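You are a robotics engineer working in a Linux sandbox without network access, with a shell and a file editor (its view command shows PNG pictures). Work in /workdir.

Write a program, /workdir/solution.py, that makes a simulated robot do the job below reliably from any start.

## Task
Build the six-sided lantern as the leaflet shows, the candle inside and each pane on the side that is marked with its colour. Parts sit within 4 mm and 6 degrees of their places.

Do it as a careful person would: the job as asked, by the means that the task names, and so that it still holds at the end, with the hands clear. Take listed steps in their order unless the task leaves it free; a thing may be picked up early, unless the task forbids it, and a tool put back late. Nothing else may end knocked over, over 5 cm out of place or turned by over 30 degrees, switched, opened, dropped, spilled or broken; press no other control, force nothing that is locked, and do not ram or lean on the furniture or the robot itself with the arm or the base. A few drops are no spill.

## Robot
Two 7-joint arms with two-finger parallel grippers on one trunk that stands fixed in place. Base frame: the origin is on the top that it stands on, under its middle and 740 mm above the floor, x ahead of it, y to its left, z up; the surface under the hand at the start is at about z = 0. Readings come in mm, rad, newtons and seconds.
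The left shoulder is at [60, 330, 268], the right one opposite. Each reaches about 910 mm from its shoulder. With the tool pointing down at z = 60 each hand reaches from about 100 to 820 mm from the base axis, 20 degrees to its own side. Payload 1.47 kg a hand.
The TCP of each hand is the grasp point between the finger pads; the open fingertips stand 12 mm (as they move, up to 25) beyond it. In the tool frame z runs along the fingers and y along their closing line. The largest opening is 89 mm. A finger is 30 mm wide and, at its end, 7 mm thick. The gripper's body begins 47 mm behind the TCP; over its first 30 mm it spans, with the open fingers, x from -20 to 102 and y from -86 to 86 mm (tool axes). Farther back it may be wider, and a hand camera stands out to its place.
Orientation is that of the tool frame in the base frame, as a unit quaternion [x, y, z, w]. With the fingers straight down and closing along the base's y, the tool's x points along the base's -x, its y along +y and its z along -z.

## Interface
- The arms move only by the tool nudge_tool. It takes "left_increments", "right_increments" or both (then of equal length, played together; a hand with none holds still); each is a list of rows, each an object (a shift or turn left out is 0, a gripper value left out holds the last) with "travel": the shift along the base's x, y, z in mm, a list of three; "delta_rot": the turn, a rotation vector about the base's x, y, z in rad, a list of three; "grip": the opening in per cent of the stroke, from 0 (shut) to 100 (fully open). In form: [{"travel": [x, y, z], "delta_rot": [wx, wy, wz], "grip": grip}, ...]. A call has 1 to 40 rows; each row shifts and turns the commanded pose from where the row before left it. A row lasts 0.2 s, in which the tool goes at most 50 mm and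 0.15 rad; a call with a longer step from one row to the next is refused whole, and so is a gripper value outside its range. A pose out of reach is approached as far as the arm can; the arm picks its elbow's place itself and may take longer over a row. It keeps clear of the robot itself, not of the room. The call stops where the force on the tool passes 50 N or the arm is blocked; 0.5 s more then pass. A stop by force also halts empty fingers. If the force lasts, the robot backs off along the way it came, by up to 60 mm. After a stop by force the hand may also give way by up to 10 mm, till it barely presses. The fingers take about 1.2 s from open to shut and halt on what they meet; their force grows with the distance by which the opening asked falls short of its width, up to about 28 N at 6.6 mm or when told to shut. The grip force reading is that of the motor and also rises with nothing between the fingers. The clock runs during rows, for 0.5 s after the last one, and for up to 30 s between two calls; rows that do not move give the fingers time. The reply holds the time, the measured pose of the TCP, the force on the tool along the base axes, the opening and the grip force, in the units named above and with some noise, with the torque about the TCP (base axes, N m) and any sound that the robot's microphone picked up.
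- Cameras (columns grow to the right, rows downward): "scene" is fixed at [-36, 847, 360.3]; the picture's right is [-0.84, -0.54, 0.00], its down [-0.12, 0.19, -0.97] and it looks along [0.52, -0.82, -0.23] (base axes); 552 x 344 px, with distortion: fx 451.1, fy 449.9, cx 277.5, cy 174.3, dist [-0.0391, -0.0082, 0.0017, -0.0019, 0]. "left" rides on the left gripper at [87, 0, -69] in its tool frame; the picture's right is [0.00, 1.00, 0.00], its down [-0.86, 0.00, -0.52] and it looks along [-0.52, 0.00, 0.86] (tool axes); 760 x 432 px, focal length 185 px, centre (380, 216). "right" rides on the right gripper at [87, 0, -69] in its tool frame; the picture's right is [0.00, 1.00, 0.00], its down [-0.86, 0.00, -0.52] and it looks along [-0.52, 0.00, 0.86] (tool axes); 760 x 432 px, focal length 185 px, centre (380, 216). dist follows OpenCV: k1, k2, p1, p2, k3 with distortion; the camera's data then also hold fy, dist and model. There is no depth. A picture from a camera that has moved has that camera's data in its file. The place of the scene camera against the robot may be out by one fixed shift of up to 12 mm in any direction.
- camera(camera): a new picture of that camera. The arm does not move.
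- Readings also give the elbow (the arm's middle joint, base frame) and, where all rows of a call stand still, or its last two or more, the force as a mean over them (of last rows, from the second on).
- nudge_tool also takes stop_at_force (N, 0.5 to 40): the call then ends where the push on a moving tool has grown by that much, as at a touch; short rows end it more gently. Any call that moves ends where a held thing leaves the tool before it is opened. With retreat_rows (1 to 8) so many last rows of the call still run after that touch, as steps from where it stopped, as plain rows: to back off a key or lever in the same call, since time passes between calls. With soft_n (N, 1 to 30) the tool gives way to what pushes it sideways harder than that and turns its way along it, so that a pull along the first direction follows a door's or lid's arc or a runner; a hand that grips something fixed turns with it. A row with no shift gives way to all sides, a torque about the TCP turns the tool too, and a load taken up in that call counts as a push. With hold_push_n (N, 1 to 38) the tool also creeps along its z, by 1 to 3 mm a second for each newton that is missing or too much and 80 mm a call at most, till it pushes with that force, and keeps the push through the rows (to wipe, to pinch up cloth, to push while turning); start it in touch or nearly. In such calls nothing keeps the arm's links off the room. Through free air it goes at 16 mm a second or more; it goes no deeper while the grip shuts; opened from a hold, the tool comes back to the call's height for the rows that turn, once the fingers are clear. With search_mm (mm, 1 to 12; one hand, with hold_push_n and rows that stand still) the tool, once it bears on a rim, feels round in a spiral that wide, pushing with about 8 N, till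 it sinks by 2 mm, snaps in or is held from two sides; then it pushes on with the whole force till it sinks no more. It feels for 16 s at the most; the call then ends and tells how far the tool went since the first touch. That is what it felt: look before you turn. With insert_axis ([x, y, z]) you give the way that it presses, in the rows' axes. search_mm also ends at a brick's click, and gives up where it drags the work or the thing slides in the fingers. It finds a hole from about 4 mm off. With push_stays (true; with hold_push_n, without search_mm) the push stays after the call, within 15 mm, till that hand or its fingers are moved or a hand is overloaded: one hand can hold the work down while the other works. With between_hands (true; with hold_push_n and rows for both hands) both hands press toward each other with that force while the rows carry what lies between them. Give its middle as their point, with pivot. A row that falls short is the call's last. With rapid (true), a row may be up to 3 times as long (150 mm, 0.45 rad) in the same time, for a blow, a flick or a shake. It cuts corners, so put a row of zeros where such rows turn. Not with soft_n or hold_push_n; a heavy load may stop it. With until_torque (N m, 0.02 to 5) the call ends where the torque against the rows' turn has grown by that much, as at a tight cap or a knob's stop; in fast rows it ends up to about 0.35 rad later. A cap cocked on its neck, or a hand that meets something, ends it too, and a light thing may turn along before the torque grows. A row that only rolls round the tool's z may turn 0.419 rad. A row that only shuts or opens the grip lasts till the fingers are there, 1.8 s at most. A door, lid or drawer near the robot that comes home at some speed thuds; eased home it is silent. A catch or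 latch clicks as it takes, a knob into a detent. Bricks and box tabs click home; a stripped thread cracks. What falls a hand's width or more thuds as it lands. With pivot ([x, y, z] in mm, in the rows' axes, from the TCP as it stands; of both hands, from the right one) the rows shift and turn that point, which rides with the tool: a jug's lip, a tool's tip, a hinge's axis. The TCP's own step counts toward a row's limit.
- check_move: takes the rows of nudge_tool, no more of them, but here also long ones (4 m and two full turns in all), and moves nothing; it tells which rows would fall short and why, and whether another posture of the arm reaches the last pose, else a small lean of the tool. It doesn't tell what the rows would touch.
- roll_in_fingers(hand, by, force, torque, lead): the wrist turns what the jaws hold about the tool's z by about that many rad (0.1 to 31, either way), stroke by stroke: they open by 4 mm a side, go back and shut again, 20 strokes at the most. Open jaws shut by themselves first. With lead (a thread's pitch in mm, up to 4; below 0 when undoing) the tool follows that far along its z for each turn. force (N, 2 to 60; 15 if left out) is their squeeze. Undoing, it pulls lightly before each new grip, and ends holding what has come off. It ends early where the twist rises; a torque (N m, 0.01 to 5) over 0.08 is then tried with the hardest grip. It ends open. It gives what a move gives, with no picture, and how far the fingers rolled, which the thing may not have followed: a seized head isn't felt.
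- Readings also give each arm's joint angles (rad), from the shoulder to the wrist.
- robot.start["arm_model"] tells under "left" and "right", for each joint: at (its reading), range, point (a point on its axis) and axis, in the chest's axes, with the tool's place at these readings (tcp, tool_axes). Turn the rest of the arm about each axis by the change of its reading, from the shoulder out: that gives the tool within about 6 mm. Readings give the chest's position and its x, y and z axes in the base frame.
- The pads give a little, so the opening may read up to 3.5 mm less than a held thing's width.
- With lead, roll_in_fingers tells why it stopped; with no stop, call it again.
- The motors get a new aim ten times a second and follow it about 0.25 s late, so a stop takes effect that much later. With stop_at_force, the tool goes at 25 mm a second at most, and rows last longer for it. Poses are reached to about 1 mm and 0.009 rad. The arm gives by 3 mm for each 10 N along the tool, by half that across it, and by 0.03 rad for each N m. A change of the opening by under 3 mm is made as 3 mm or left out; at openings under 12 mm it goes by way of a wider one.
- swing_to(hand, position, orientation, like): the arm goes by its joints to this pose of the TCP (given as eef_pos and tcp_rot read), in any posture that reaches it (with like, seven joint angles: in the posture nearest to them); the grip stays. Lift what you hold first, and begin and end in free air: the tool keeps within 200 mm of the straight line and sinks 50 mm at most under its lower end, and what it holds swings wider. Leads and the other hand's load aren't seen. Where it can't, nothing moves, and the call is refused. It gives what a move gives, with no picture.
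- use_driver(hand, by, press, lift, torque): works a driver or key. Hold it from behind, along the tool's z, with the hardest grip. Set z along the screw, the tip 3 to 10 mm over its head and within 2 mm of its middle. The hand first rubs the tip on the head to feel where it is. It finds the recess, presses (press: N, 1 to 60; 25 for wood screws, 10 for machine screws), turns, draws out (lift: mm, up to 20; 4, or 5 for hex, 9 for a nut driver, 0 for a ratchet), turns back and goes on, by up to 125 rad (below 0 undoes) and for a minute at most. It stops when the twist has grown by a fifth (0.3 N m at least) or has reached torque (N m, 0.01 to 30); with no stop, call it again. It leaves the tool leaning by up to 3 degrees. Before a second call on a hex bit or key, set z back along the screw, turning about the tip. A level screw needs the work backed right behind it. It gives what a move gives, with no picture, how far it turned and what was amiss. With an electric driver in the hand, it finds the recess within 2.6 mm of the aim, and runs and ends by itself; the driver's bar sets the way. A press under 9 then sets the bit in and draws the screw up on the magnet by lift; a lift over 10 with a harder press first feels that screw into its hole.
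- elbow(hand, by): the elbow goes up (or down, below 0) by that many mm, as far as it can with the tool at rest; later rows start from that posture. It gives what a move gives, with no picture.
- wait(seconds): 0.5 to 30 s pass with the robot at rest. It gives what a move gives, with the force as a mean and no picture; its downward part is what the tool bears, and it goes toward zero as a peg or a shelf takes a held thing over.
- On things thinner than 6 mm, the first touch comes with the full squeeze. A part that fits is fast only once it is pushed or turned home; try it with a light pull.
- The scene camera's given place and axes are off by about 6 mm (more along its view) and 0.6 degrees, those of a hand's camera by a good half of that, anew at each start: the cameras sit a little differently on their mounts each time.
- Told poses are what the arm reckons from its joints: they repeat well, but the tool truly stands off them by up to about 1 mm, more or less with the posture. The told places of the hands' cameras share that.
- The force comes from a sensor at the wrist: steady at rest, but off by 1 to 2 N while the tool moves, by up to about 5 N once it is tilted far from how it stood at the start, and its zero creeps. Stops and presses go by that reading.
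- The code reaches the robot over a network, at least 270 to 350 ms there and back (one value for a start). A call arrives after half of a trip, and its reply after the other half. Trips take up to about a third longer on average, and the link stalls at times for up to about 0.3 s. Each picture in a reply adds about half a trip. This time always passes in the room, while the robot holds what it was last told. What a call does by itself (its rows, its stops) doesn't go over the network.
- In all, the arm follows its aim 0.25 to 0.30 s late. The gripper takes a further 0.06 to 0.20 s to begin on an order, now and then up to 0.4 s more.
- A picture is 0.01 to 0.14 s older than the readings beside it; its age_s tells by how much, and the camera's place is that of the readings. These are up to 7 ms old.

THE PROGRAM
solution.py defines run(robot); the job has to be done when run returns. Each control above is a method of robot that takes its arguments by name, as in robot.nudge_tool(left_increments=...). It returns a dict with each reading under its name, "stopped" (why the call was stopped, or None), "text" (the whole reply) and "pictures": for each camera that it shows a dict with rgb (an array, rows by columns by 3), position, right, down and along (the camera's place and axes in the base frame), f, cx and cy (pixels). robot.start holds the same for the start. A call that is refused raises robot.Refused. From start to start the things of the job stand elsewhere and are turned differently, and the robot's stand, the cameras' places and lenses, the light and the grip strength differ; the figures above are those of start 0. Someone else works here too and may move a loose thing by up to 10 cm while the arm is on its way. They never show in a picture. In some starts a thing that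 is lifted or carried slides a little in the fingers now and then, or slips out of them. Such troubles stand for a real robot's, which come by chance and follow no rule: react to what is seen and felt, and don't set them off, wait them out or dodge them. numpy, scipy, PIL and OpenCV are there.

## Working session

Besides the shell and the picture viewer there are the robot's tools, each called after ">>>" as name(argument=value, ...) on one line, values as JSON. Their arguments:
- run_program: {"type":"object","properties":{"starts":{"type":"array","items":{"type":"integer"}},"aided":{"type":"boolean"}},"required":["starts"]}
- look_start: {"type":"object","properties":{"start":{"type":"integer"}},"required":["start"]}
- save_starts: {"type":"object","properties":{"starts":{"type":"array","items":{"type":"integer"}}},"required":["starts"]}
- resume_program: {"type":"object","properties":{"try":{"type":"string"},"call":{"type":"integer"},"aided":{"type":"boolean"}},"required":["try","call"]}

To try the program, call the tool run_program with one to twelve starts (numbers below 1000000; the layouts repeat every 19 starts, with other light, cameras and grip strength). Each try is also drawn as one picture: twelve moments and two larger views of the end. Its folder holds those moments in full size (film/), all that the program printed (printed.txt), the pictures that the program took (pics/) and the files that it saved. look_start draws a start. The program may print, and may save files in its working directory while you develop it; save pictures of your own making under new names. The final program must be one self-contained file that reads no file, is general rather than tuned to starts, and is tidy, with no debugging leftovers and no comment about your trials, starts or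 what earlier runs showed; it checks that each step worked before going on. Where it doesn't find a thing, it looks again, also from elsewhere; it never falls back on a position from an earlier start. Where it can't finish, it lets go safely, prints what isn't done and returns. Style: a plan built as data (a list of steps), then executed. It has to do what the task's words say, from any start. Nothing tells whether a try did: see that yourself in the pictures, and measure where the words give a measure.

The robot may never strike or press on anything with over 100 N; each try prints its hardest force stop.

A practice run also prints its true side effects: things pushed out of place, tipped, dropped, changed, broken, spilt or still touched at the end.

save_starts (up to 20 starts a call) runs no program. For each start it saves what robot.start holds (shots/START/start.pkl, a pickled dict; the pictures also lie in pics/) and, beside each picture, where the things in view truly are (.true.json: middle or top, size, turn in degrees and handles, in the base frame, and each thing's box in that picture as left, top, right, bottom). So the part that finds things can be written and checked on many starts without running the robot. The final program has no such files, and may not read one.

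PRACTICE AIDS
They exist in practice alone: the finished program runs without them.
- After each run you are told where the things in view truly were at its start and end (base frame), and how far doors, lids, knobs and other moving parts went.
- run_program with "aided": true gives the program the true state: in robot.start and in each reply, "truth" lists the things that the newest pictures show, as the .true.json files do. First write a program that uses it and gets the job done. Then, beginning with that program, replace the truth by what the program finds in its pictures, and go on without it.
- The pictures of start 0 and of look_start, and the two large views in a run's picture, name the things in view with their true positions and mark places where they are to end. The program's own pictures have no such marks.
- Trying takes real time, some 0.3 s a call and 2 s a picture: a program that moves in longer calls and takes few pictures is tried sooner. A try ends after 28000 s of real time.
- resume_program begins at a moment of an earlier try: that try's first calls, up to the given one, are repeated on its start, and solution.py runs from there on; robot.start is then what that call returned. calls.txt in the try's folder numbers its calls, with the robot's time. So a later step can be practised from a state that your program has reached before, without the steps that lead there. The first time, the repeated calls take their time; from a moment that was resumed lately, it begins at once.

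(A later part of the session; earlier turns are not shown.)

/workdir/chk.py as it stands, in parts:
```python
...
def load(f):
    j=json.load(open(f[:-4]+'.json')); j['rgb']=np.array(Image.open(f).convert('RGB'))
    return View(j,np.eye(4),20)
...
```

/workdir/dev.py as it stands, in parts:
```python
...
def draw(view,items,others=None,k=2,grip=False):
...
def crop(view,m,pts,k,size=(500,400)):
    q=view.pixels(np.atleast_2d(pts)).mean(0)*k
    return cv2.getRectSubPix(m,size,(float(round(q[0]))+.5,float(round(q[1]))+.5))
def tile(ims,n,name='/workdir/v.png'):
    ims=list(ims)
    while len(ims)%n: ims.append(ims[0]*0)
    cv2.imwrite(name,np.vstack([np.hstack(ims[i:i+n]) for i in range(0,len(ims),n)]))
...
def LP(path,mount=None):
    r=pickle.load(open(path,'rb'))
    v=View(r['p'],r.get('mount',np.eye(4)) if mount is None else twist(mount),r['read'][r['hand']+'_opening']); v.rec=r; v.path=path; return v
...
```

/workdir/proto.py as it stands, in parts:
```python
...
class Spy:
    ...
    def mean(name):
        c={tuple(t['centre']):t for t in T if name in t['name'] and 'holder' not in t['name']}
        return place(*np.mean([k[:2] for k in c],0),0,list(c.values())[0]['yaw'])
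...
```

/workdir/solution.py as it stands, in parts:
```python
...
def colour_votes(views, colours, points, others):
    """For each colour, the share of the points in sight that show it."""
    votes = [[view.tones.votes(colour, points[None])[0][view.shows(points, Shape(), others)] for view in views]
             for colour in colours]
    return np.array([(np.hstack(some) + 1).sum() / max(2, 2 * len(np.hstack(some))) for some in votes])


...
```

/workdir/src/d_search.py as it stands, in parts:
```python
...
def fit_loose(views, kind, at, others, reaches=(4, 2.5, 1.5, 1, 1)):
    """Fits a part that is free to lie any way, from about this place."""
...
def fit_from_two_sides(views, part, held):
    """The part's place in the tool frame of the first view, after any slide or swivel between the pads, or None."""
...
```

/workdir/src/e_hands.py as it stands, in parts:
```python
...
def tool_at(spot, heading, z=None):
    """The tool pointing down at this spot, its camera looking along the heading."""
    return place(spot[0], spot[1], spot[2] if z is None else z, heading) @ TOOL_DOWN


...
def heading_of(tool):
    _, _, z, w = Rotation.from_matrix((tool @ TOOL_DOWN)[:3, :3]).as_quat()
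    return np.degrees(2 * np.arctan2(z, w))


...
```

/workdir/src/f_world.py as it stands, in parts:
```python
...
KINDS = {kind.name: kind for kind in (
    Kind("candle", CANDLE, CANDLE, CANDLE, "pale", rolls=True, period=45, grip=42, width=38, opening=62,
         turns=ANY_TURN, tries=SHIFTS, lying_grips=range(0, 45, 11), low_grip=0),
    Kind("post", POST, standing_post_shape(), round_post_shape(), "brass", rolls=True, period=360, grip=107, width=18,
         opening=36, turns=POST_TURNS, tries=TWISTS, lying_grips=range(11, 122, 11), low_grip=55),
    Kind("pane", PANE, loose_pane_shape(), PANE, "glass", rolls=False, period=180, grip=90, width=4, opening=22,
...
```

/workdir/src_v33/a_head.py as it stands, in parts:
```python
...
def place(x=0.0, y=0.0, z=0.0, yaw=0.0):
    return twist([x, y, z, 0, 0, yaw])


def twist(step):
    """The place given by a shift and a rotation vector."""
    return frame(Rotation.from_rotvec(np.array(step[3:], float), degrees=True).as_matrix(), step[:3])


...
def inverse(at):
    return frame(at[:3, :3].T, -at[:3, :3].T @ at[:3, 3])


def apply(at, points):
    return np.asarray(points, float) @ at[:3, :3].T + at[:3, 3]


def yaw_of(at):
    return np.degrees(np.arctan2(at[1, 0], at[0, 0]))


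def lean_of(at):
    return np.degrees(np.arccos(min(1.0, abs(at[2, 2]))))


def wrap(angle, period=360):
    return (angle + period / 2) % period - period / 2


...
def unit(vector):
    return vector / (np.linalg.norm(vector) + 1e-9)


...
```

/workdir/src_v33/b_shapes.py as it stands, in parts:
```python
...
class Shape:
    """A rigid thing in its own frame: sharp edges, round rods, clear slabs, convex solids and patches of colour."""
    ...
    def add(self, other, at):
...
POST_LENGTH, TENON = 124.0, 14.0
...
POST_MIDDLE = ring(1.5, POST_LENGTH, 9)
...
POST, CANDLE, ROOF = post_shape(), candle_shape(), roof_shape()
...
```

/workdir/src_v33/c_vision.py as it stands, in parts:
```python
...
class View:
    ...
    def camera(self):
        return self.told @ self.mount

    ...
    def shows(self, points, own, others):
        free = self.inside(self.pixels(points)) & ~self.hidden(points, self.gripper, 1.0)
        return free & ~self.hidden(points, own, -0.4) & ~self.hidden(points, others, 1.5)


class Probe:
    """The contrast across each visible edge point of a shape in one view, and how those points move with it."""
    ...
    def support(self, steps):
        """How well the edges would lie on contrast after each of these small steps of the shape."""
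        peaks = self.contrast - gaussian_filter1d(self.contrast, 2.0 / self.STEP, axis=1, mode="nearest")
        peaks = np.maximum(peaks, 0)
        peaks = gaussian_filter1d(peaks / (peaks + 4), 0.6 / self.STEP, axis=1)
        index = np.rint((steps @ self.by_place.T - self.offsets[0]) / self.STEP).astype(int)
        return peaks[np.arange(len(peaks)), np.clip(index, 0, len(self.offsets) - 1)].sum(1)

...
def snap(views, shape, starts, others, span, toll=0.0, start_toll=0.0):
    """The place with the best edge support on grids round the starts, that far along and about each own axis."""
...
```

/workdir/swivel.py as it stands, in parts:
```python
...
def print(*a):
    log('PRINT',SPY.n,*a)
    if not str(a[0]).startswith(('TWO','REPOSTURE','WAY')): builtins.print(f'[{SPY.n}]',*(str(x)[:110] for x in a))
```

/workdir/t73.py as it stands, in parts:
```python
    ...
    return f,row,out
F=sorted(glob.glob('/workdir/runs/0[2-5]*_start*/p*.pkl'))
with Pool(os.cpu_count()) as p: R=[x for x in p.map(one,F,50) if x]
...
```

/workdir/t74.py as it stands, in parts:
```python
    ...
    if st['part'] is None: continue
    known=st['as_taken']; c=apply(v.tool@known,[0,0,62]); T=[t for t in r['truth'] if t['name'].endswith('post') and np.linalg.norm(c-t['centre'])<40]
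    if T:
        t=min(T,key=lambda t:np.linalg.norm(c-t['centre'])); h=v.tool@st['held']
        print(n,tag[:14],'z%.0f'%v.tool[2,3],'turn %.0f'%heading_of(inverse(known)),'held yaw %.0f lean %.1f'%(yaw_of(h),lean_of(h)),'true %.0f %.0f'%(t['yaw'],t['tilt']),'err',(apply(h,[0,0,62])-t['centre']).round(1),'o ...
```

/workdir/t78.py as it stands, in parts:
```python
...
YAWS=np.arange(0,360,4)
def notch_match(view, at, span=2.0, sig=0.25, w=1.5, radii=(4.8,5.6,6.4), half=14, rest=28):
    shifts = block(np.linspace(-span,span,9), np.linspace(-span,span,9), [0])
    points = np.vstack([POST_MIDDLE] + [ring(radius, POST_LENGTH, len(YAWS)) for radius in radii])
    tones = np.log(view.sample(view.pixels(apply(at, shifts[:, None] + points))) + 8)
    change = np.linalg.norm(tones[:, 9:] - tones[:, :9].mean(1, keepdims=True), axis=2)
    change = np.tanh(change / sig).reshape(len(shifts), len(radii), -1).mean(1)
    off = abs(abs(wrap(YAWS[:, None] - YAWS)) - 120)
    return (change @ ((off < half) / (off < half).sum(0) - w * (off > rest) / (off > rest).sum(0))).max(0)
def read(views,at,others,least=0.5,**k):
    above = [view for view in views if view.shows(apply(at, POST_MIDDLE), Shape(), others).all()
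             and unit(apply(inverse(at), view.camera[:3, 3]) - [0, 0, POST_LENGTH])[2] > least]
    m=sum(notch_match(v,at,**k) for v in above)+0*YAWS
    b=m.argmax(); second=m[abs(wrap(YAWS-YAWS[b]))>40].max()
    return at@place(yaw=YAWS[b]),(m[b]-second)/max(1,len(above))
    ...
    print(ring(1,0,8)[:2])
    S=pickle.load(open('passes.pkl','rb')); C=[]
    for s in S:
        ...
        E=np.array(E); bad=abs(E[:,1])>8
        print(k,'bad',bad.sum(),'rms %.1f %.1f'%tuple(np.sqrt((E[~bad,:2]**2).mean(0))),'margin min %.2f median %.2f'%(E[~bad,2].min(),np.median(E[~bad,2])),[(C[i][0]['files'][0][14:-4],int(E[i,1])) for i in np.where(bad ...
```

View /workdir/v.png

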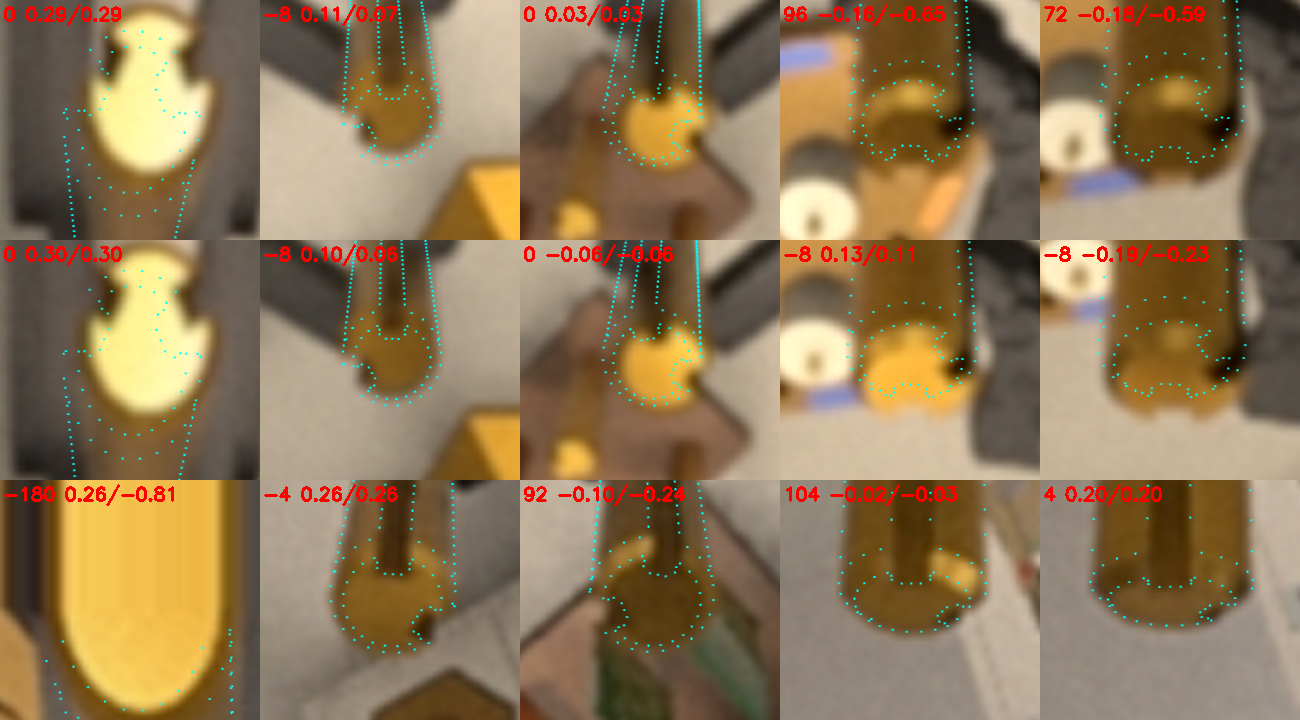

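```bash
cd /workdir && cat > t80.py <<'EOF'
__name__='x'
exec(open('t78.py').read().replace('np.linspace(-span,span,9)','np.arange(-span,span+.1,.5)').replace('m=sum(notch_match(v,at,**k) for v in above)','floor=k.pop("floor",-9); m=sum(np.maximum(floor,notch_match(v,at,**k)) for v in above)'))
S=pickle.load(open('passes.pkl','rb')); C=[]
for s in S:
    V=[LP(f) for f in s['files']]; M=[LP(f) for f in s['more']]; o=V[0].gripper
    for views in ([V,V+M[:1],V+M] if M else [V]):
        C.append((s,views,fit_loose(views,KINDS['post'],s['at'],o,reaches=(2.5,1.5,1,1)).at,o))
if not os.path.exists('inhand.pkl'):
    H=[]
    for f in sorted(glob.glob('/workdir/runs/0[2-5]*_start*/p*.pkl')):
        r=pickle.load(open(f,'rb')); st=r.get('state')
        if not st or st.get('part') is None or 'as_taken' not in st or not ('offer' in r['tag'] or 'inspect' in r['tag']) or st['parts'][st['part']][0]!='post' or not r.get('truth'): continue
        v=LP(f); at=v.tool@st['held']; c=apply(at,[0,0,62])
        T=[t for t in r['truth'] if t['name'].endswith('post') and np.linalg.norm(c-t['centre'])<6]
        if T and abs(r['read'][r['hand']+'_opening']-18)<2: H.append((f,at,T[0]['yaw']))
    pickle.dump(H,open('inhand.pkl','wb'))
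H=[(LP(f),at,y) for f,at,y in pickle.load(open('inhand.pkl','rb'))[::2]]
for k in (dict(span=2),dict(span=2,floor=0),dict(span=3),dict(span=3,floor=0),dict(span=3,floor=-0.2),dict(span=2.5,floor=0),dict(span=3,w=2,floor=0),dict(span=3,w=4,floor=-0.2)):
    E=[]; k=dict(dict(sig=0.5,w=2.5,radii=(5,6)),**k)
    for s,views,at,o in C:
        a,g=read(views,at,o,**k); E.append((wrap(yaw_of(a)-s['truth']['yaw']),g))
    E=np.array(E); bad=abs(E[:,0])>15
    print(k,'bad',bad.sum(),'/',len(E),'rms %.1f'%np.sqrt((E[~bad,0]**2).mean()),'margin',np.sort(E[~bad,1])[:4],'median %.2f'%np.median(E[~bad,1]),[(C[i][0]['files'][0][14:-4],len(C[i][1]),int(E[i,0])) for i in np.where(bad)[0]])
    k.pop('floor',0); E=np.array([wrap(yaw_of(at)+YAWS[notch_match(v,at,**k).argmax()]-y) for v,at,y in H]); print('      in hand bad',(abs(E)>15).sum(),'/',len(E))
EOF
OMP_NUM_THREADS=1 timeout 570 python3 t80.py
```

```text
{'sig': 0.5, 'w': 2.5, 'radii': (5, 6), 'span': 2} bad 0 / 92 rms 2.7 margin [0.01 0.04 0.06 0.07] median 0.34 []
      in hand bad 71 / 485
{'sig': 0.5, 'w': 2.5, 'radii': (5, 6), 'span': 2, 'floor': 0} bad 1 / 92 rms 2.8 margin [0.01 0.02 0.04 0.05] median 0.24 [('025_start9/p159', 4, -128)]
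      in hand bad 71 / 485
{'sig': 0.5, 'w': 2.5, 'radii': (5, 6), 'span': 3} bad 1 / 92 rms 2.7 margin [0.   0.   0.06 0.09] median 0.31 [('035_start42/p649', 4, 87)]
      in hand bad 50 / 485
{'sig': 0.5, 'w': 2.5, 'radii': (5, 6), 'span': 3, 'floor': 0} bad 1 / 92 rms 2.6 margin [0.04 0.04 0.04 0.04] median 0.23 [('025_start9/p159', 4, -128)]
      in hand bad 50 / 485
{'sig': 0.5, 'w': 2.5, 'radii': (5, 6), 'span': 3, 'floor': -0.2} bad 2 / 92 rms 2.6 margin [0.   0.   0.07 0.08] median 0.29 [('025_start9/p159', 4, -112), ('035_start42/p649', 4, 87)]
      in hand bad 50 / 485
{'sig': 0.5, 'w': 2.5, 'radii': (5, 6), 'span': 2.5, 'floor': 0} bad 1 / 92 rms 2.7 margin [0.04 0.05 0.06 0.07] median 0.24 [('025_start9/p159', 4, -128)]
      in hand bad 61 / 485
{'sig': 0.5, 'w': 2, 'radii': (5, 6), 'span': 3, 'floor': 0} bad 2 / 92 rms 2.8 margin [0.01 0.01 0.06 0.07] median 0.24 [('025_start9/p159', 4, -108), ('035_start42/p649', 4, 87)]
      in hand bad 53 / 485
{'sig': 0.5, 'w': 4, 'radii': (5, 6), 'span': 3, 'floor': -0.2} bad 6 / 92 rms 2.4 margin [0.01 0.02 0.02 0.03] median 0.14 [('024_start0/p148', 4, 38), ('025_start9/p159', 4, -128), ('036_start56/p166', 4, 51), ('036_start56/p166', 5, 51), ('036_start56/p166', 6, 51), ('036_start56/p340', 4, 31)]
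      in hand bad 51 / 485
```

```bash
cd /workdir && cat > t81.py <<'EOF'
__name__='x'
exec(open('t78.py').read().replace('np.linspace(-span,span,9)','np.arange(-span,span+.1,.5)'))
from multiprocessing import Pool
import multiprocessing as mp
Y2=np.arange(0,360,8)
STEPS=np.array([[x,y,z,0,0,0] for x in np.arange(-3,3.1,.5) for y in np.arange(-3,3.1,.5) for z in (-1.5,0,1.5)])
def edge(view,at,others):
    out=[]
    for yaw in Y2:
        p=Probe(view,POST,at@place(yaw=yaw),others,16); s=p.support(STEPS).max() if len(p.contrast) else 0
        out.append((s,len(p.contrast)))
    return np.array(out)
def feats(views,at,o):
    F=[]
    for v in views:
        ab=v.shows(apply(at, POST_MIDDLE), Shape(), o).all() and unit(apply(inverse(at), v.camera[:3, 3]) - [0, 0, POST_LENGTH])[2]
        F.append((ab,notch_match(v,at,span=2.5,sig=0.5,w=2.5,radii=(5,6))[::2],edge(v,at,o)))
    return F
import time; t=time.time(); C=[]
for s in pickle.load(open('passes.pkl','rb')):
    V=[LP(f) for f in s['files']]; M=[LP(f) for f in s['more']]; o=V[0].gripper
    for views in ([V,V+M] if M else [V]):
        at=fit_loose(views,KINDS['post'],s['at'],o,reaches=(2.5,1.5,1,1)).at
        C.append((s['files'][0][14:-4]+'_%d'%len(views),wrap(s['truth']['yaw']-yaw_of(at)),feats(views,at,o)))
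print(time.time()-t); H=[]
for f,at,y in pickle.load(open('inhand.pkl','rb'))[::3]:
    H.append((f[14:-4],wrap(y-yaw_of(at)),feats([LP(f)],at,Shape())))
pickle.dump((C,H),open('gfeat.pkl','wb')); print(time.time()-t)
EOF
OMP_NUM_THREADS=1 timeout 570 python3 t81.py; cat > t82.py <<'EOF'
exec(open('dev.py').read())
C,H=pickle.load(open('gfeat.pkl','rb')); Y2=np.arange(0,360,8)
def ev(name,fn):
    line=name
    for D in (C,H):
        E=[]
        for n,y,F in D:
            m=sum(fn(*f) for f in F)+0.0*Y2; b=m.argmax(); E.append((wrap(Y2[b]-y),m[b]-m[abs(wrap(Y2-Y2[b]))>40].max()))
        E=np.array(E); bad=abs(E[:,0])>15
        line+=' | bad %d/%d margin %s med %.2f'%(bad.sum(),len(E),np.sort(E[~bad,1])[:3],np.median(E[:,1]))
    print(line,[(C[i][0]) for i in range(len(C)) if abs(wrap(Y2[(sum(fn(*f) for f in C[i][2])+0.0*Y2).argmax()]-C[i][1]))>15][:4])
ev('notch',lambda a,n,e:n*(a>0.4))
ev('mean edge',lambda a,n,e:e[:,0]/np.maximum(e[:,1],30))
for c in (0.2,0.3,0.4,0.5): ev('edge-%.1f'%c,lambda a,n,e:(e[:,0]-c*e[:,1])/100)
for w in (0.1,0.2,0.5): ev('mean edge+%.1f notch'%w,lambda a,n,e:e[:,0]/np.maximum(e[:,1],30)+w*n*(a>0.4))
for w in (0.2,0.5): ev('edge-.3+%.1f notch'%w,lambda a,n,e:(e[:,0]-0.3*e[:,1])/100+w*n*(a>0.4))
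EOF
python3 t82.py
```

```text
61.82563877105713
136.5947380065918
notch | bad 1/67 margin [0.07 0.24 0.25] med 1.01 | bad 33/324 margin [0. 0. 0.] med 0.22 ['035_start42/p649_4']
mean edge | bad 4/67 margin [0.02 0.03 0.04] med 0.16 | bad 63/324 margin [0. 0. 0.] med 0.03 ['025_start8/p122_4', '035_start42/p649_6', '035_start47/p196_6', '036_start56/p166_4']
edge-0.2 | bad 1/67 margin [0.03 0.08 0.12] med 0.29 | bad 162/324 margin [0. 0. 0.] med 0.06 ['035_start41/p127_6']
edge-0.3 | bad 0/67 margin [0.04 0.13 0.13] med 0.32 | bad 122/324 margin [0. 0. 0.] med 0.05 []
edge-0.4 | bad 0/67 margin [0.04 0.15 0.17] med 0.32 | bad 85/324 margin [0. 0. 0.] med 0.04 []
edge-0.5 | bad 0/67 margin [0.01 0.1  0.13] med 0.30 | bad 71/324 margin [0. 0. 0.] med 0.05 []
mean edge+0.1 notch | bad 0/67 margin [0.08 0.11 0.12] med 0.33 | bad 41/324 margin [0. 0. 0.] med 0.07 []
mean edge+0.2 notch | bad 0/67 margin [0.2  0.22 0.24] med 0.48 | bad 35/324 margin [0. 0. 0.] med 0.11 []
mean edge+0.5 notch | bad 0/67 margin [0.24 0.39 0.42] med 0.79 | bad 34/324 margin [0. 0. 0.] med 0.18 []
edge-.3+0.2 notch | bad 0/67 margin [0.3  0.33 0.35] med 0.60 | bad 69/324 margin [0. 0. 0.] med 0.11 []
edge-.3+0.5 notch | bad 0/67 margin [0.42 0.54 0.54] med 0.94 | bad 66/324 margin [0. 0. 0.] med 0.21 []
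```

```bash
cd /workdir && cat > t83.py <<'EOF'
exec(open('t81.py').read().split('import time')[0])
class P: colour=None; kind=KINDS['post']
C=[]
for d in sorted(glob.glob('/workdir/runs/0[2-5]*_start*')):
    F=sorted(glob.glob(d+'/p*.pkl'),key=lambda f:int(os.path.basename(f)[1:-4])); R=[]
    for f in F:
        r=pickle.load(open(f,'rb')); R.append((f,r['tag'],r['hand'],r.get('state'),r.get('truth')))
    for (f,tag,hand,st,tr),g in zip(R,R[1:]):
        if st and st.get('part') is not None and tag.startswith('inspect') and g[1]==tag and g[2]!=hand and st['parts'][st['part']][0]=='post' and 'held' in st:
            T=[t for t in (tr or [])+(g[4] or []) if t['name'].endswith('post') and t['centre'][2]>150]
            if not T: continue
            V=[LP(f),LP(g[0])]; nominal=tool_at([0,0,107],15*round(heading_of(inverse(st['held']))/15))
            h=fit_from_two_sides(V,P,inverse(nominal))
            if h is None: print('none',f); continue
            at=V[0].tool@h; C.append((f[14:-4],wrap(T[0]['yaw']-yaw_of(at)),feats(V,at,V[0].gripper),(f,g[0],at,T[0])))
pickle.dump(C,open('gfeat2.pkl','wb')); print(len(C))
EOF
OMP_NUM_THREADS=1 timeout 575 python3 t83.py; sed -i "s/^C,H=pickle.load(open('gfeat.pkl','rb'));/C,H=pickle.load(open('gfeat.pkl','rb')); H=C; C=[c[:3] for c in pickle.load(open('gfeat2.pkl','rb'))];/" t82.py; python3 t82.py
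```

```text
80
notch | bad 23/80 margin [0. 0. 0.] med 0.19 | bad 1/67 margin [0.07 0.24 0.25] med 1.01 ['028_start10/p373', '028_start10/p406', '057_start105/p179', '057_start105/p218']
mean edge | bad 31/80 margin [0.   0.   0.01] med 0.05 | bad 4/67 margin [0.02 0.03 0.04] med 0.16 ['028_start1/p306', '028_start10/p406', '039_start65/p097', '057_start105/p260']
edge-0.2 | bad 19/80 margin [0.   0.01 0.02] med 0.07 | bad 1/67 margin [0.03 0.08 0.12] med 0.29 ['028_start1/p306', '039_start65/p097', '051_start93/p131', '057_start105/p179']
edge-0.3 | bad 19/80 margin [0.   0.01 0.01] med 0.10 | bad 0/67 margin [0.04 0.13 0.13] med 0.32 ['028_start1/p306', '039_start65/p097', '051_start93/p131', '057_start105/p260']
edge-0.4 | bad 20/80 margin [0.   0.   0.01] med 0.10 | bad 0/67 margin [0.04 0.15 0.17] med 0.32 ['039_start65/p097', '057_start105/p260', '057_start106/p125', '057_start106/p539']
edge-0.5 | bad 19/80 margin [0.01 0.01 0.02] med 0.09 | bad 0/67 margin [0.01 0.1  0.13] med 0.30 ['039_start65/p097', '057_start106/p617', '057_start106/p637', '057_start106/p715']
mean edge+0.1 notch | bad 22/80 margin [0.   0.   0.01] med 0.07 | bad 0/67 margin [0.08 0.11 0.12] med 0.33 ['028_start1/p306', '039_start65/p097', '057_start105/p179', '057_start105/p260']
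mean edge+0.2 notch | bad 21/80 margin [0.01 0.01 0.02] med 0.09 | bad 0/67 margin [0.2  0.22 0.24] med 0.48 ['028_start1/p306', '039_start65/p097', '057_start105/p179', '057_start105/p260']
mean edge+0.5 notch | bad 19/80 margin [0.   0.01 0.02] med 0.15 | bad 0/67 margin [0.24 0.39 0.42] med 0.79 ['028_start1/p306', '028_start10/p373', '028_start10/p406', '039_start65/p097']
edge-.3+0.2 notch | bad 15/80 margin [0.   0.   0.01] med 0.14 | bad 0/67 margin [0.3  0.33 0.35] med 0.60 ['028_start1/p306', '039_start65/p097', '057_start105/p179', '057_start105/p260']
edge-.3+0.5 notch | bad 19/80 margin [0.01 0.01 0.04] med 0.20 | bad 0/67 margin [0.42 0.54 0.54] med 0.94 ['028_start1/p306', '039_start65/p097', '057_start105/p179', '057_start105/p260']
```

```bash
cd /workdir && for a in "111 185 240" "111 265 315" "112 228 285" "106 440 452"; do set -- $a; echo "== $1"; awk -F'[][ ]' -v a=$2 -v b=$3 '($2>=a && $2<=b)' runs/058_start$1/log.txt | grep -v "track\|NOT\|locate\|JAM" | cut -c1-150; done
```

```text
== 111
[191 406s] POST left turn -30 lean 0 r 271 wrist 65 -85 cost 0
PRINT 196 SWIVEL -2.3 slide 3.9
[200 420s]   close True opening 17.6 miss [ 0.1 -0.1  0.7 -0.   0.3  0.1] force [-0.3, 0.4, 0.4]
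[204 432s]   in hand [-1.6  0.9 -2.2  0.6  0.8  0.1] s0.89
[208 439s]   in hand [ 0.1 -0.  -2.1  0.1 -0.1  0.2] s0.90
[210 444s]   short 14.4 miss [ -0.2  -0.9 -14.4  -0.1  -0.1  -0.2]
[213 448s]   in hand [-1.6  1.2 -2.1  0.8  0.8  0.6] s0.88
[217 455s]   in hand [-0.1  0.2 -1.9  0.2  0.  -0.1] s0.87
[223 466s]   short 15.1 miss [ -0.1  -1.2 -15.1   0.   -0.    0.1]
PRINT 231 TWO SIDES post s0.30 [-3.4  2.3 -2.1  1.3  1.4 -0. ] [422.  55. 263.] err [-0.9 -0.2  1. ] lean 2.0/2 yaw -150/-150
[231 487s]   in hand [ 0.3 -0.2  0.3 -0.2 -0.   0.2] s0.90
[233 497s]   in hand [ 0.5 -0.3  0.3 -0.2 -0.1  0.2] s0.90
[237 504s]   in hand [ 0.2 -0.3  0.3 -0.2  0.   0.3] s0.91
== 111
PRINT 270 TWO SIDES post s0.33 [-14.4  -8.1   0.4  -5.8  10.2  -0. ] [423.  54. 265.] err [-3.5  0.3 -0.1] lean 11.4/7 yaw 149/150
[270 578s]   in hand [-0.1  0.1 -1.1  0.1 -0.   0.5] s0.79
[272 588s]   in hand [ 4.6  3.2 -1.8  1.6 -2.6  2. ] s0.84
PRINT 279 TWO SIDES post s0.39 [-15.4  -9.4 -34.3  -3.7   5.8   0. ] [414.  55. 231.] err [ -2.8   0.6 -34. ] lean 4.7/5 yaw 150/150
[279 608s]   in hand [-0.1 -0.   0.3  0.   0.   0.1] s0.64
[281 617s]   in hand [-0.2  0.4 -1.5  0.2  0.1  0.4] s0.51
[285 624s]   in hand [-0.1  0.3 -2.2  0.1  0.1 -0.2] s0.64
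[287 631s]   short None miss [ 0.9  0.8  7.6 -0.3 -0.   0.1]
[290 636s]   in hand [-0.3  0.4  1.3  0.2  0.2  0.2] s0.58
[294 642s]   in hand [-0.1  0.4  2.   0.2  0.1  0.1] s0.65
[297 651s]   short None miss [ 0.4 -0.6  6.9  0.1  0.2 -0.2]
PRINT 305 TWO SIDES post s0.38 [-11.1  -6.3  -0.3  -2.7   5.    0. ] [420.  55. 264.] err [ 0.3  0.2 -0.1] lean 1.3/0 yaw 150/150
[305 673s]   in hand [-0.1  0.   2.1 -0.   0.1 -0.7] s0.88
[307 682s]   in hand [-0.   0.3  2.1  0.1  0.1 -0.1] s0.90
[311 688s]   in hand [-0.3  0.1  2.1 -0.   0.2 -0.8] s0.87
== 112
[230 479s]   close True opening 17.8 miss [-0.4 -0.3  0.3  0.  -0.2 -0. ] force [-0.9, -0.5, 0.8]
[234 492s]   in hand [-5.6 -2.5 -3.5 -1.4  2.9  0.2] s0.88
PRINT 241 TWO SIDES post s0.45 [-13.1  -6.8 -24.1  -3.    5.8  -0. ] [427.  54. 241.] err [  3.3   0.  -19.7] lean 6.3/6 yaw 150/150
[241 511s]   in hand [ 0.4  0.3 -0.2  0.1 -0.1 -0.5] s0.74
[243 520s]   in hand [ 0.3 -0.  -1.2 -0.1 -0.1 -0.6] s0.65
[247 526s]   in hand [-0.2 -0.2 -0.3 -0.1  0.  -0.2] s0.70
[251 536s]   short None miss [ 0.4  0.5  5.8 -0.1 -0.  -0.1]
[254 541s]   in hand [ 0.2 -0.1 -2.4 -0.1 -0.1 -0.4] s0.63
[258 548s]   in hand [ 0.2  0.   2.3 -0.  -0.1 -0.3] s0.73
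[261 556s]   short None miss [ 0.5 -0.1  6.9  0.3  0.3  0.5]
PRINT 269 TWO SIDES post s0.45 [-10.8  -6.   -4.2  -3.4   5.8   0. ] [419.  54. 261.] err [0.4 0.4 0.3] lean 0.9/0 yaw 150/150
[269 577s]   in hand [ 0.7  0.6  0.4  0.4 -0.4 -0.1] s0.96
[271 586s]   in hand [ 0.8  0.7  0.3  0.4 -0.4 -0.1] s0.94
[275 592s]   in hand [ 0.5  0.6  0.3  0.4 -0.3 -0. ] s0.95
[281 606s]   short 0.4 miss [ 0.5 -0.4 -0.5 -0.1 -0.3 -0.1]
== 106
PRINT 445 TWO SIDES post s0.28 [ 35.9  19.1 -21.    5.3 -10.2  -0.1] [407.  56. 237.] err [-14.9   0.3 -27.8] lean 1.5/1 yaw 150/57
[445 975s]   in hand [ 0.2  0.1  0.2 -0.1 -0.1  1.1] s0.65
[447 983s]   in hand [ 0.2 -0.   0.4 -0.1 -0.1  2.3] s0.63
[451 990s]   in hand [-0.1  0.  -0.1 -0.1 -0.   2.4] s0.65
```

```bash
cd /workdir && cat > t84.py <<'EOF'
exec(open('dev.py').read())
import time
kind=KINDS['post']; C=pickle.load(open('gfeat2.pkl','rb')); ims=[]; out=[]
for name,dy,_,(f,g,at,T) in C:
    err=apply(at,[0,0,62])-T['centre']; V=[LP(f),LP(g)]
    bad=abs(err[2])>4 or abs(lean_of(at)-T['tilt'])>2
    if not bad: continue
    held=inverse(tool_at([0,0,107],15*round(heading_of(inverse(V[0].rec['state']['held']))/15)))
    tool, fingers, down = V[0].tool, V[0].gripper, -held[:3, 2]
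    shape, starts = Shape().add(kind.rough, held), [tool]
    for swivels, aside, sl in product(np.array_split(np.arange(-45, 46, 3), 5), (0, -16, 16),(range(-6,13,6),range(18,37,6))):
        slides = [by * down + np.cross([0, aside, 0], down) for by in sl]
        trials = [tool @ twist([*slide, 0, swivel, 0]) for slide in slides for swivel in swivels]
        starts.append(snap(V, shape, trials, fingers, [8, 0, 4, 0, 0, 0]))
    fits = [fit_loose(V, kind, a @ held, fingers, reaches=(2.5, 1.5, 1, 1)) for a in starts]
    fits.sort(key=lambda f:-f.share)
    print(name,'err',err.round(1),'lean %.1f/%d'%(lean_of(at),T['tilt']),' ; '.join('s%.2f n%d dz%.0f l%.1f'%(f.share,f.count,apply(f.at,[0,0,62])[2]-T['centre'][2],lean_of(f.at)) for f in fits[:4]))
    if abs(err[2])>8 and len(ims)<8:
        for v in V:
            m=draw(v,[(kind.rough,at)],V[0].gripper,k=3); ims.append(crop(v,m,[apply(at,[0,0,75])],3,(190,620)))
tile(ims,8)
EOF
OMP_NUM_THREADS=1 timeout 575 python3 t84.py
```

```text
028_start10/p373 err [-0.7  0.5 -5.7] lean 1.0/0 s0.78 n138 dz-6 l1.0 ; s0.77 n130 dz4 l1.2 ; s0.75 n134 dz0 l0.4 ; s0.69 n124 dz10 l4.6
028_start10/p406 err [-0.6 -0.1  4.1] lean 1.3/0 s0.83 n130 dz4 l1.3 ; s0.80 n134 dz0 l0.5 ; s0.80 n138 dz-3 l0.2 ; s0.76 n139 dz-7 l2.2
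057_start105/p218 err [-1.1  1.4 -4.8] lean 3.5/4 s0.79 n129 dz-5 l3.5 ; s0.79 n122 dz2 l2.0 ; s0.68 n152 dz-21 l5.9 ; s0.66 n146 dz-6 l12.2
057_start105/p260 err [-1.9  1.4  1.1] lean 11.3/9 s0.72 n125 dz-0 l9.0 ; s0.69 n127 dz1 l11.3 ; s0.67 n129 dz-9 l9.0 ; s0.62 n140 dz-20 l9.1
058_start106/p425 err [ 2.8 -0.7 -0.1] lean 5.0/2 s0.69 n119 dz-0 l5.0 ; s0.69 n122 dz2 l2.3 ; s0.67 n119 dz2 l2.6 ; s0.64 n155 dz-36 l3.7
058_start106/p486 err [-12.3   0.1 -36.5] lean 4.7/4 s0.65 n156 dz-36 l4.7 ; s0.64 n121 dz2 l4.4 ; s0.62 n120 dz2 l4.1 ; s0.59 n155 dz-44 l0.6
058_start106/p565 err [-15.8  -0.  -35. ] lean 1.0/2 s0.64 n156 dz-35 l1.0 ; s0.61 n119 dz1 l2.1 ; s0.61 n119 dz1 l3.3 ; s0.60 n160 dz-44 l3.1
058_start106/p973 err [ 2.3 -0.8  0.3] lean 1.9/4 s0.70 n125 dz0 l1.9 ; s0.66 n123 dz2 l4.0 ; s0.60 n127 dz-4 l4.3 ; s0.59 n126 dz1 l11.7
058_start111/p267 err [-3.5  0.3 -0.1] lean 11.4/7 s0.77 n128 dz-4 l6.3 ; s0.68 n127 dz-0 l11.4 ; s0.65 n123 dz-0 l2.7 ; s0.64 n154 dz-33 l6.3
058_start111/p276 err [ -2.8   0.6 -34. ] lean 4.7/5 s0.78 n124 dz-0 l4.9 ; s0.74 n122 dz3 l3.2 ; s0.67 n154 dz-36 l5.4 ; s0.66 n154 dz-34 l4.7
058_start112/p238 err [  3.3   0.  -19.7] lean 6.3/6 s0.87 n127 dz1 l6.1 ; s0.79 n151 dz-20 l6.3 ; s0.77 n128 dz3 l8.8 ; s0.70 n136 dz-10 l1.8
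```

View /workdir/v.png

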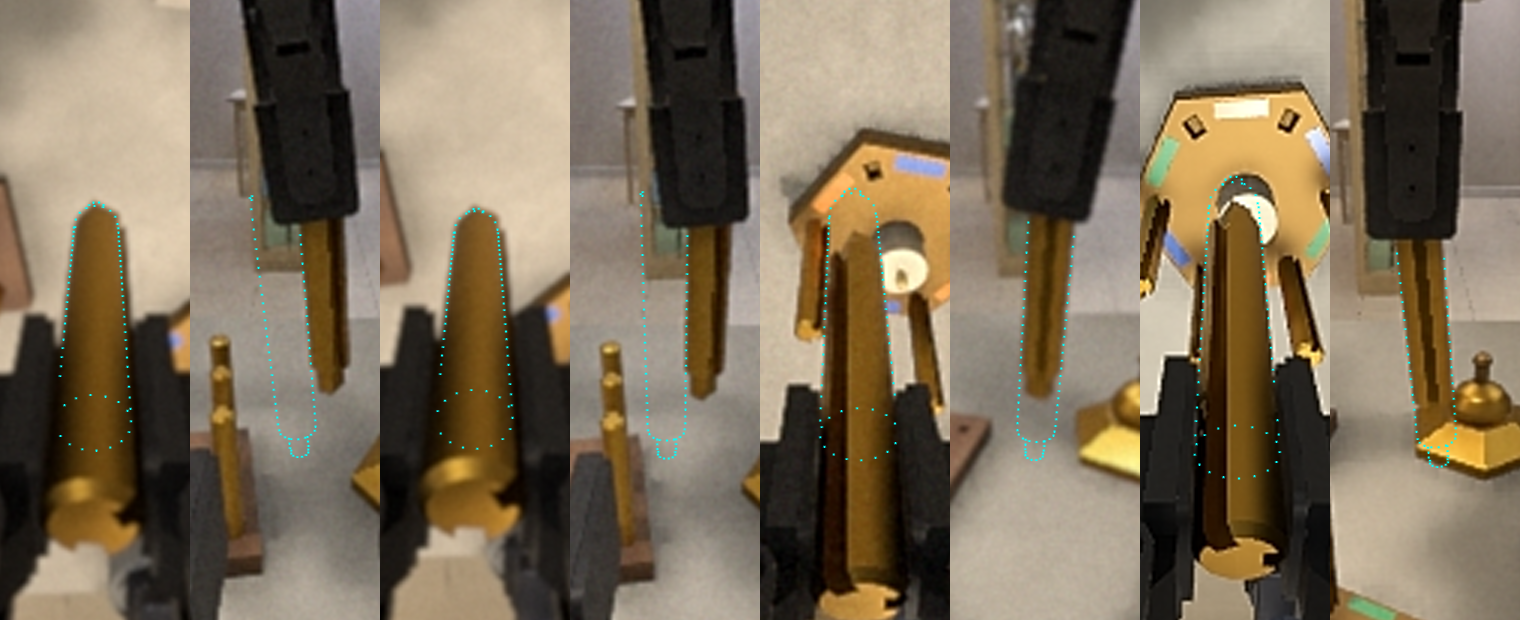

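```bash
cd /workdir && cat > t85.py <<'EOF'
exec(open('dev.py').read())
from multiprocessing import Pool
import time
MID=dict(post=62,pane=54,candle=34,roof=51); KEY=dict(post='post',pane='pane',candle='votive',roof='roof')
S=[]
for d in sorted(glob.glob('/workdir/runs/0[2-5]*_start*')):
    F=sorted(glob.glob(d+'/p*.pkl'),key=lambda f:int(os.path.basename(f)[1:-4])); R=[]
    for f in F:
        r=pickle.load(open(f,'rb')); R.append((f,r['tag'],r['hand'],r.get('state'),r.get('truth')))
    k=0; npane=0
    while k<len(R):
        f,tag,hand,st,tr=R[k]
        if st and st.get('part') is not None and 'held' in st and (tag.startswith('inspect') or tag.startswith('pass_over')):
            n=2 if tag.startswith('inspect') else 4; grp=R[k:k+n]; kind,colour=st['parts'][st['part']][:2]
            if len(grp)==n and all(g[1]==tag and g[2]!=hand for g in grp[1:]):
                j=k
                while j>0 and not any(w in R[j-1][1] for w in('close_in','take')) : j-=1
                taken=next(x[3]['as_taken'] for x in R[j:k+1] if x[3]['part']==st['part'] and x[2]==hand)
                T=[t for g in grp for t in g[4] or [] if t['name'].endswith(KEY[kind]) and t['centre'][2]>190]
                npane+=kind=='pane'
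                if T and (kind!='pane' or npane<=6): S.append(dict(files=[g[0] for g in grp],taken=taken if n==2 else st['held'],kind=kind,colour=colour,truth=T[-1]))
                k+=n-1
        k+=1
def one(s):
    kind=KINDS[s['kind']]; V=[LP(f) for f in s['files']]; held=s['taken']; t=time.process_time()
    tool, fingers, down = V[0].tool, V[0].gripper, -held[:3, 2]
    shape=Shape().add(kind.rough, held); out=[]
    def add(tag,a):
        f=fit_loose(V, kind, a @ held, fingers, reaches=(2.5, 1.5, 1, 1))
        col=colour_votes(V,[s['colour'] or kind.tone],apply(f.at,kind.rough.filling),fingers)[0]
        l=lean_of(f.at)
        out.append((tag,f.share,f.count,col,*(apply(f.at,[0,0,MID[s['kind']]])-s['truth']['centre']),min(l,180-l)-min(s['truth']['tilt'],180-s['truth']['tilt'])))
    add(0,tool)
    for swivels, aside, (tag,sl) in product(np.array_split(np.arange(-45, 46, 3), 5), (0, -16, 16),((1,range(-6,13,6)),(2,range(18,37,6)),(3,range(-6,37,6)))):
        slides = [by * down + np.cross([0, aside, 0], down) for by in sl]
        trials = [tool @ twist([*slide, 0, swivel, 0]) for slide in slides for swivel in swivels]
        add(tag+10*(aside!=0),snap(V, shape, trials, fingers, [8, 0, 4, 0, 0, 0]))
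    return s,np.array(out),time.process_time()-t
from collections import Counter
print(len(S),Counter((s['kind'],len(s['files'])) for s in S),flush=True)
with Pool(2) as p: R=p.map(one,S,4)
pickle.dump(R,open('two2.pkl','wb')); print('cpu',np.mean([r[2] for r in R]))
EOF
OMP_NUM_THREADS=1 OPENBLAS_NUM_THREADS=1 python3 t85.py; sed -n '/^def colour_votes/,/^def two_of_each/p;/^class Tones/,/^def likely_places/p' solution.py
```

```text
270 Counter({('pane', 2): 81, ('post', 2): 80, ('pane', 4): 47, ('post', 4): 42, ('candle', 2): 8, ('candle', 4): 6, ('roof', 2): 6})
Still running in the background as job /tmp/bash_jobs.1000/666b72a272fd (pid 1984).
```

```bash
cd /workdir && tail -45 /tmp/bash_jobs.1000/666b72a272fd/stdout; cat > t86.py <<'EOF'
import pickle,numpy as np
from collections import Counter
R=pickle.load(open('two2.pkl','rb'))
def ev(name,tags,score,show=False):
    bad=Counter(); gross=Counter(); none=Counter(); L=[]
    for s,o,_ in R:
        c=o[np.isin(o[:,0],tags)]; b=c[score(c).argmax()]; key=s['kind']+str(len(s['files']))
        if b[1]<=0.55: none[key]+=1; continue
        e=np.linalg.norm(b[4:7]); 
        if e>10: gross[key]+=1; L.append((s['files'][0][14:-4],key,b[1:].round(2)))
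        elif e>4.5 or abs(b[7])>2 and s['kind'] in('post','pane'): bad[key]+=1
    print(name,'gross',dict(gross),'bad',dict(bad),'none',dict(none))
    if show:
        for l in L: print('    ',*l)
ev('now',[0,3,13],lambda c:c[:,1])
for w in (0.25,0.5): ev('now+col%.2f'%w,[0,3,13],lambda c:c[:,1]+w*c[:,3])
ev('split',[0,1,2,11,12],lambda c:c[:,1])
for w in (0.25,0.5,1): ev('split+col%.2f'%w,[0,1,2,11,12],lambda c:c[:,1]+w*c[:,3],w==0.5)
ev('split mid only+col',[0,1,2,13],lambda c:c[:,1]+0.5*c[:,3])
EOF
python3 t86.py
```

```text
270 Counter({('pane', 2): 81, ('post', 2): 80, ('pane', 4): 47, ('post', 4): 42, ('candle', 2): 8, ('candle', 4): 6, ('roof', 2): 6})
cpu 9.691347277440746
class Tones:
    """The colours in a view, freed of the camera's cast."""

    def __init__(self, view):
        self.view, self.maps = view, {}
        table = block(range(100, 520, 20), range(-300, 460, 20), [0])
        table = table[view.shows(table, Shape(), Shape())]
        white = np.median(view.sample(view.pixels(table)[None])[0], 0) if len(table) else view.rgb.mean((0, 1))
        smooth = cv2.GaussianBlur(np.float32(view.rgb), (0, 0), 0.6)
        red, green, blue = np.moveaxis(np.log((smooth + 4) / (white + 4)), 2, 0)
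        around = np.log((cv2.medianBlur(view.rgb[..., 1].copy(), 91) + 4.0) / (white[1] + 4))
        self.ratios = np.float16(np.dstack([red - green, green - blue, green, green - around]))
        rows, columns = np.mgrid[2:view.rgb.shape[0]:4, 2:view.rgb.shape[1]:4]
        rays = np.dstack([(np.dstack([columns, rows]) - view.centre) / view.focal, np.ones(rows.shape)])
        covered = view.hidden(apply(view.camera, 400 * rays.reshape(-1, 3)), view.gripper, 2.0)
        self.clear = cv2.resize(np.uint8(~covered).reshape(rows.shape), view.rgb.shape[1::-1])

    def likeness(self, colour):
        """From 0 to 1 for each pixel."""
        if colour in BLENDS:
            return np.max([self.likeness(one) for one in BLENDS[colour]], 0)
        low, high = np.float32(TONES[colour]).T
        ratios = self.ratios[..., :len(low)]
        return np.clip(np.minimum(ratios - low, high - ratios).min(2) / 0.08 + 0.5, 0, 1)

    def votes(self, colour, points):
        """1 where a point shows that colour, -1 where it shows another, 0 where it is out of sight."""
        if colour not in self.maps:
            self.maps[colour] = np.int16(100 * (2 * self.likeness(colour) - 1) * self.clear)
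        return self.view.sample(self.view.pixels(points), self.maps[colour]) / 100


def likely_places(views, shape, area, yaws, count=6, cell=4.0, rim=32):
def colour_votes(views, colours, points, others):
    """For each colour, the share of the points in sight that show it."""
    votes = [[view.tones.votes(colour, points[None])[0][view.shows(points, Shape(), others)] for view in views]
             for colour in colours]
    return np.array([(np.hstack(some) + 1).sum() / max(2, 2 * len(np.hstack(some))) for some in votes])


def two_of_each(votes):
now gross {'post2': 3} bad {'post2': 7, 'pane4': 4} none {}
now+col0.25 gross {'post2': 2} bad {'post2': 6, 'pane4': 4} none {}
now+col0.50 gross {'post2': 1} bad {'post2': 7, 'pane4': 4} none {}
split gross {'pane4': 1, 'post2': 1} bad {'post2': 6, 'post4': 2, 'pane4': 4} none {}
split+col0.25 gross {'pane4': 1} bad {'post2': 5, 'post4': 2, 'pane4': 4} none {}
split+col0.50 gross {'pane4': 1} bad {'post2': 5, 'post4': 2, 'pane4': 4} none {}
     028_start10/p635 pane4 [  0.7  257.     0.43  -0.68   0.72 -11.25   0.6 ]
split+col1.00 gross {} bad {'post2': 5, 'post4': 2, 'pane4': 4} none {'pane4': 1}
split mid only+col gross {'pane4': 1} bad {'post2': 5, 'post4': 2, 'pane4': 4} none {}
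```

```bash
cd /workdir && sed -i '/^ev(/d;/^for w/d' t86.py && cat >> t86.py <<'EOF'
for tags in ([0,1,3,13],[0,1,2,3,13],[0,1,2,3,11,12,13],[0,1,11,3,13]):
    for w in (0.5,0.75): ev(str(tags)+str(w),tags,lambda c:c[:,1]+w*c[:,3])
for s,o,_ in R:
    if len(s['files'])==4:
        a,b=[(lambda c:c[(c[:,1]+w*c[:,3]).argmax()])(o[np.isin(o[:,0],t)]) for t,w in (([0,3,13],0),([0,1,2,11,12],0.5))]
        if np.linalg.norm(a[4:7]-b[4:7])>2.5 or abs(a[7]-b[7])>1: print(s['files'][0][14:-4],s['kind'],a[1:].round(2).tolist(),b[1:].round(2).tolist())
EOF
python3 t86.py
```

```text
[0, 1, 3, 13]0.5 gross {} bad {'post2': 5, 'pane4': 4} none {}
[0, 1, 3, 13]0.75 gross {} bad {'post2': 5, 'pane4': 4} none {}
[0, 1, 2, 3, 13]0.5 gross {'pane4': 1} bad {'post2': 5, 'post4': 2, 'pane4': 4} none {}
[0, 1, 2, 3, 13]0.75 gross {} bad {'post2': 5, 'post4': 2, 'pane4': 4} none {}
[0, 1, 2, 3, 11, 12, 13]0.5 gross {'pane4': 1} bad {'post2': 5, 'post4': 2, 'pane4': 4} none {}
[0, 1, 2, 3, 11, 12, 13]0.75 gross {} bad {'post2': 5, 'post4': 2, 'pane4': 4} none {}
[0, 1, 11, 3, 13]0.5 gross {} bad {'post2': 5, 'pane4': 4} none {}
[0, 1, 11, 3, 13]0.75 gross {} bad {'post2': 5, 'pane4': 4} none {}
028_start10/p635 pane [0.66, 266.0, 0.49, -0.34, 0.04, 0.06, 0.56] [0.7, 257.0, 0.43, -0.68, 0.72, -11.25, 0.6]
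034_start36/p279 post [0.69, 257.0, 0.52, -0.72, -1.66, 1.6, -0.28] [0.74, 259.0, 0.51, -0.7, -1.75, -4.15, -0.07]
058_start106/p219 post [0.59, 266.0, 0.42, 2.11, -0.34, -1.21, 0.51] [0.62, 260.0, 0.42, 2.21, 0.2, -4.04, 0.42]
```

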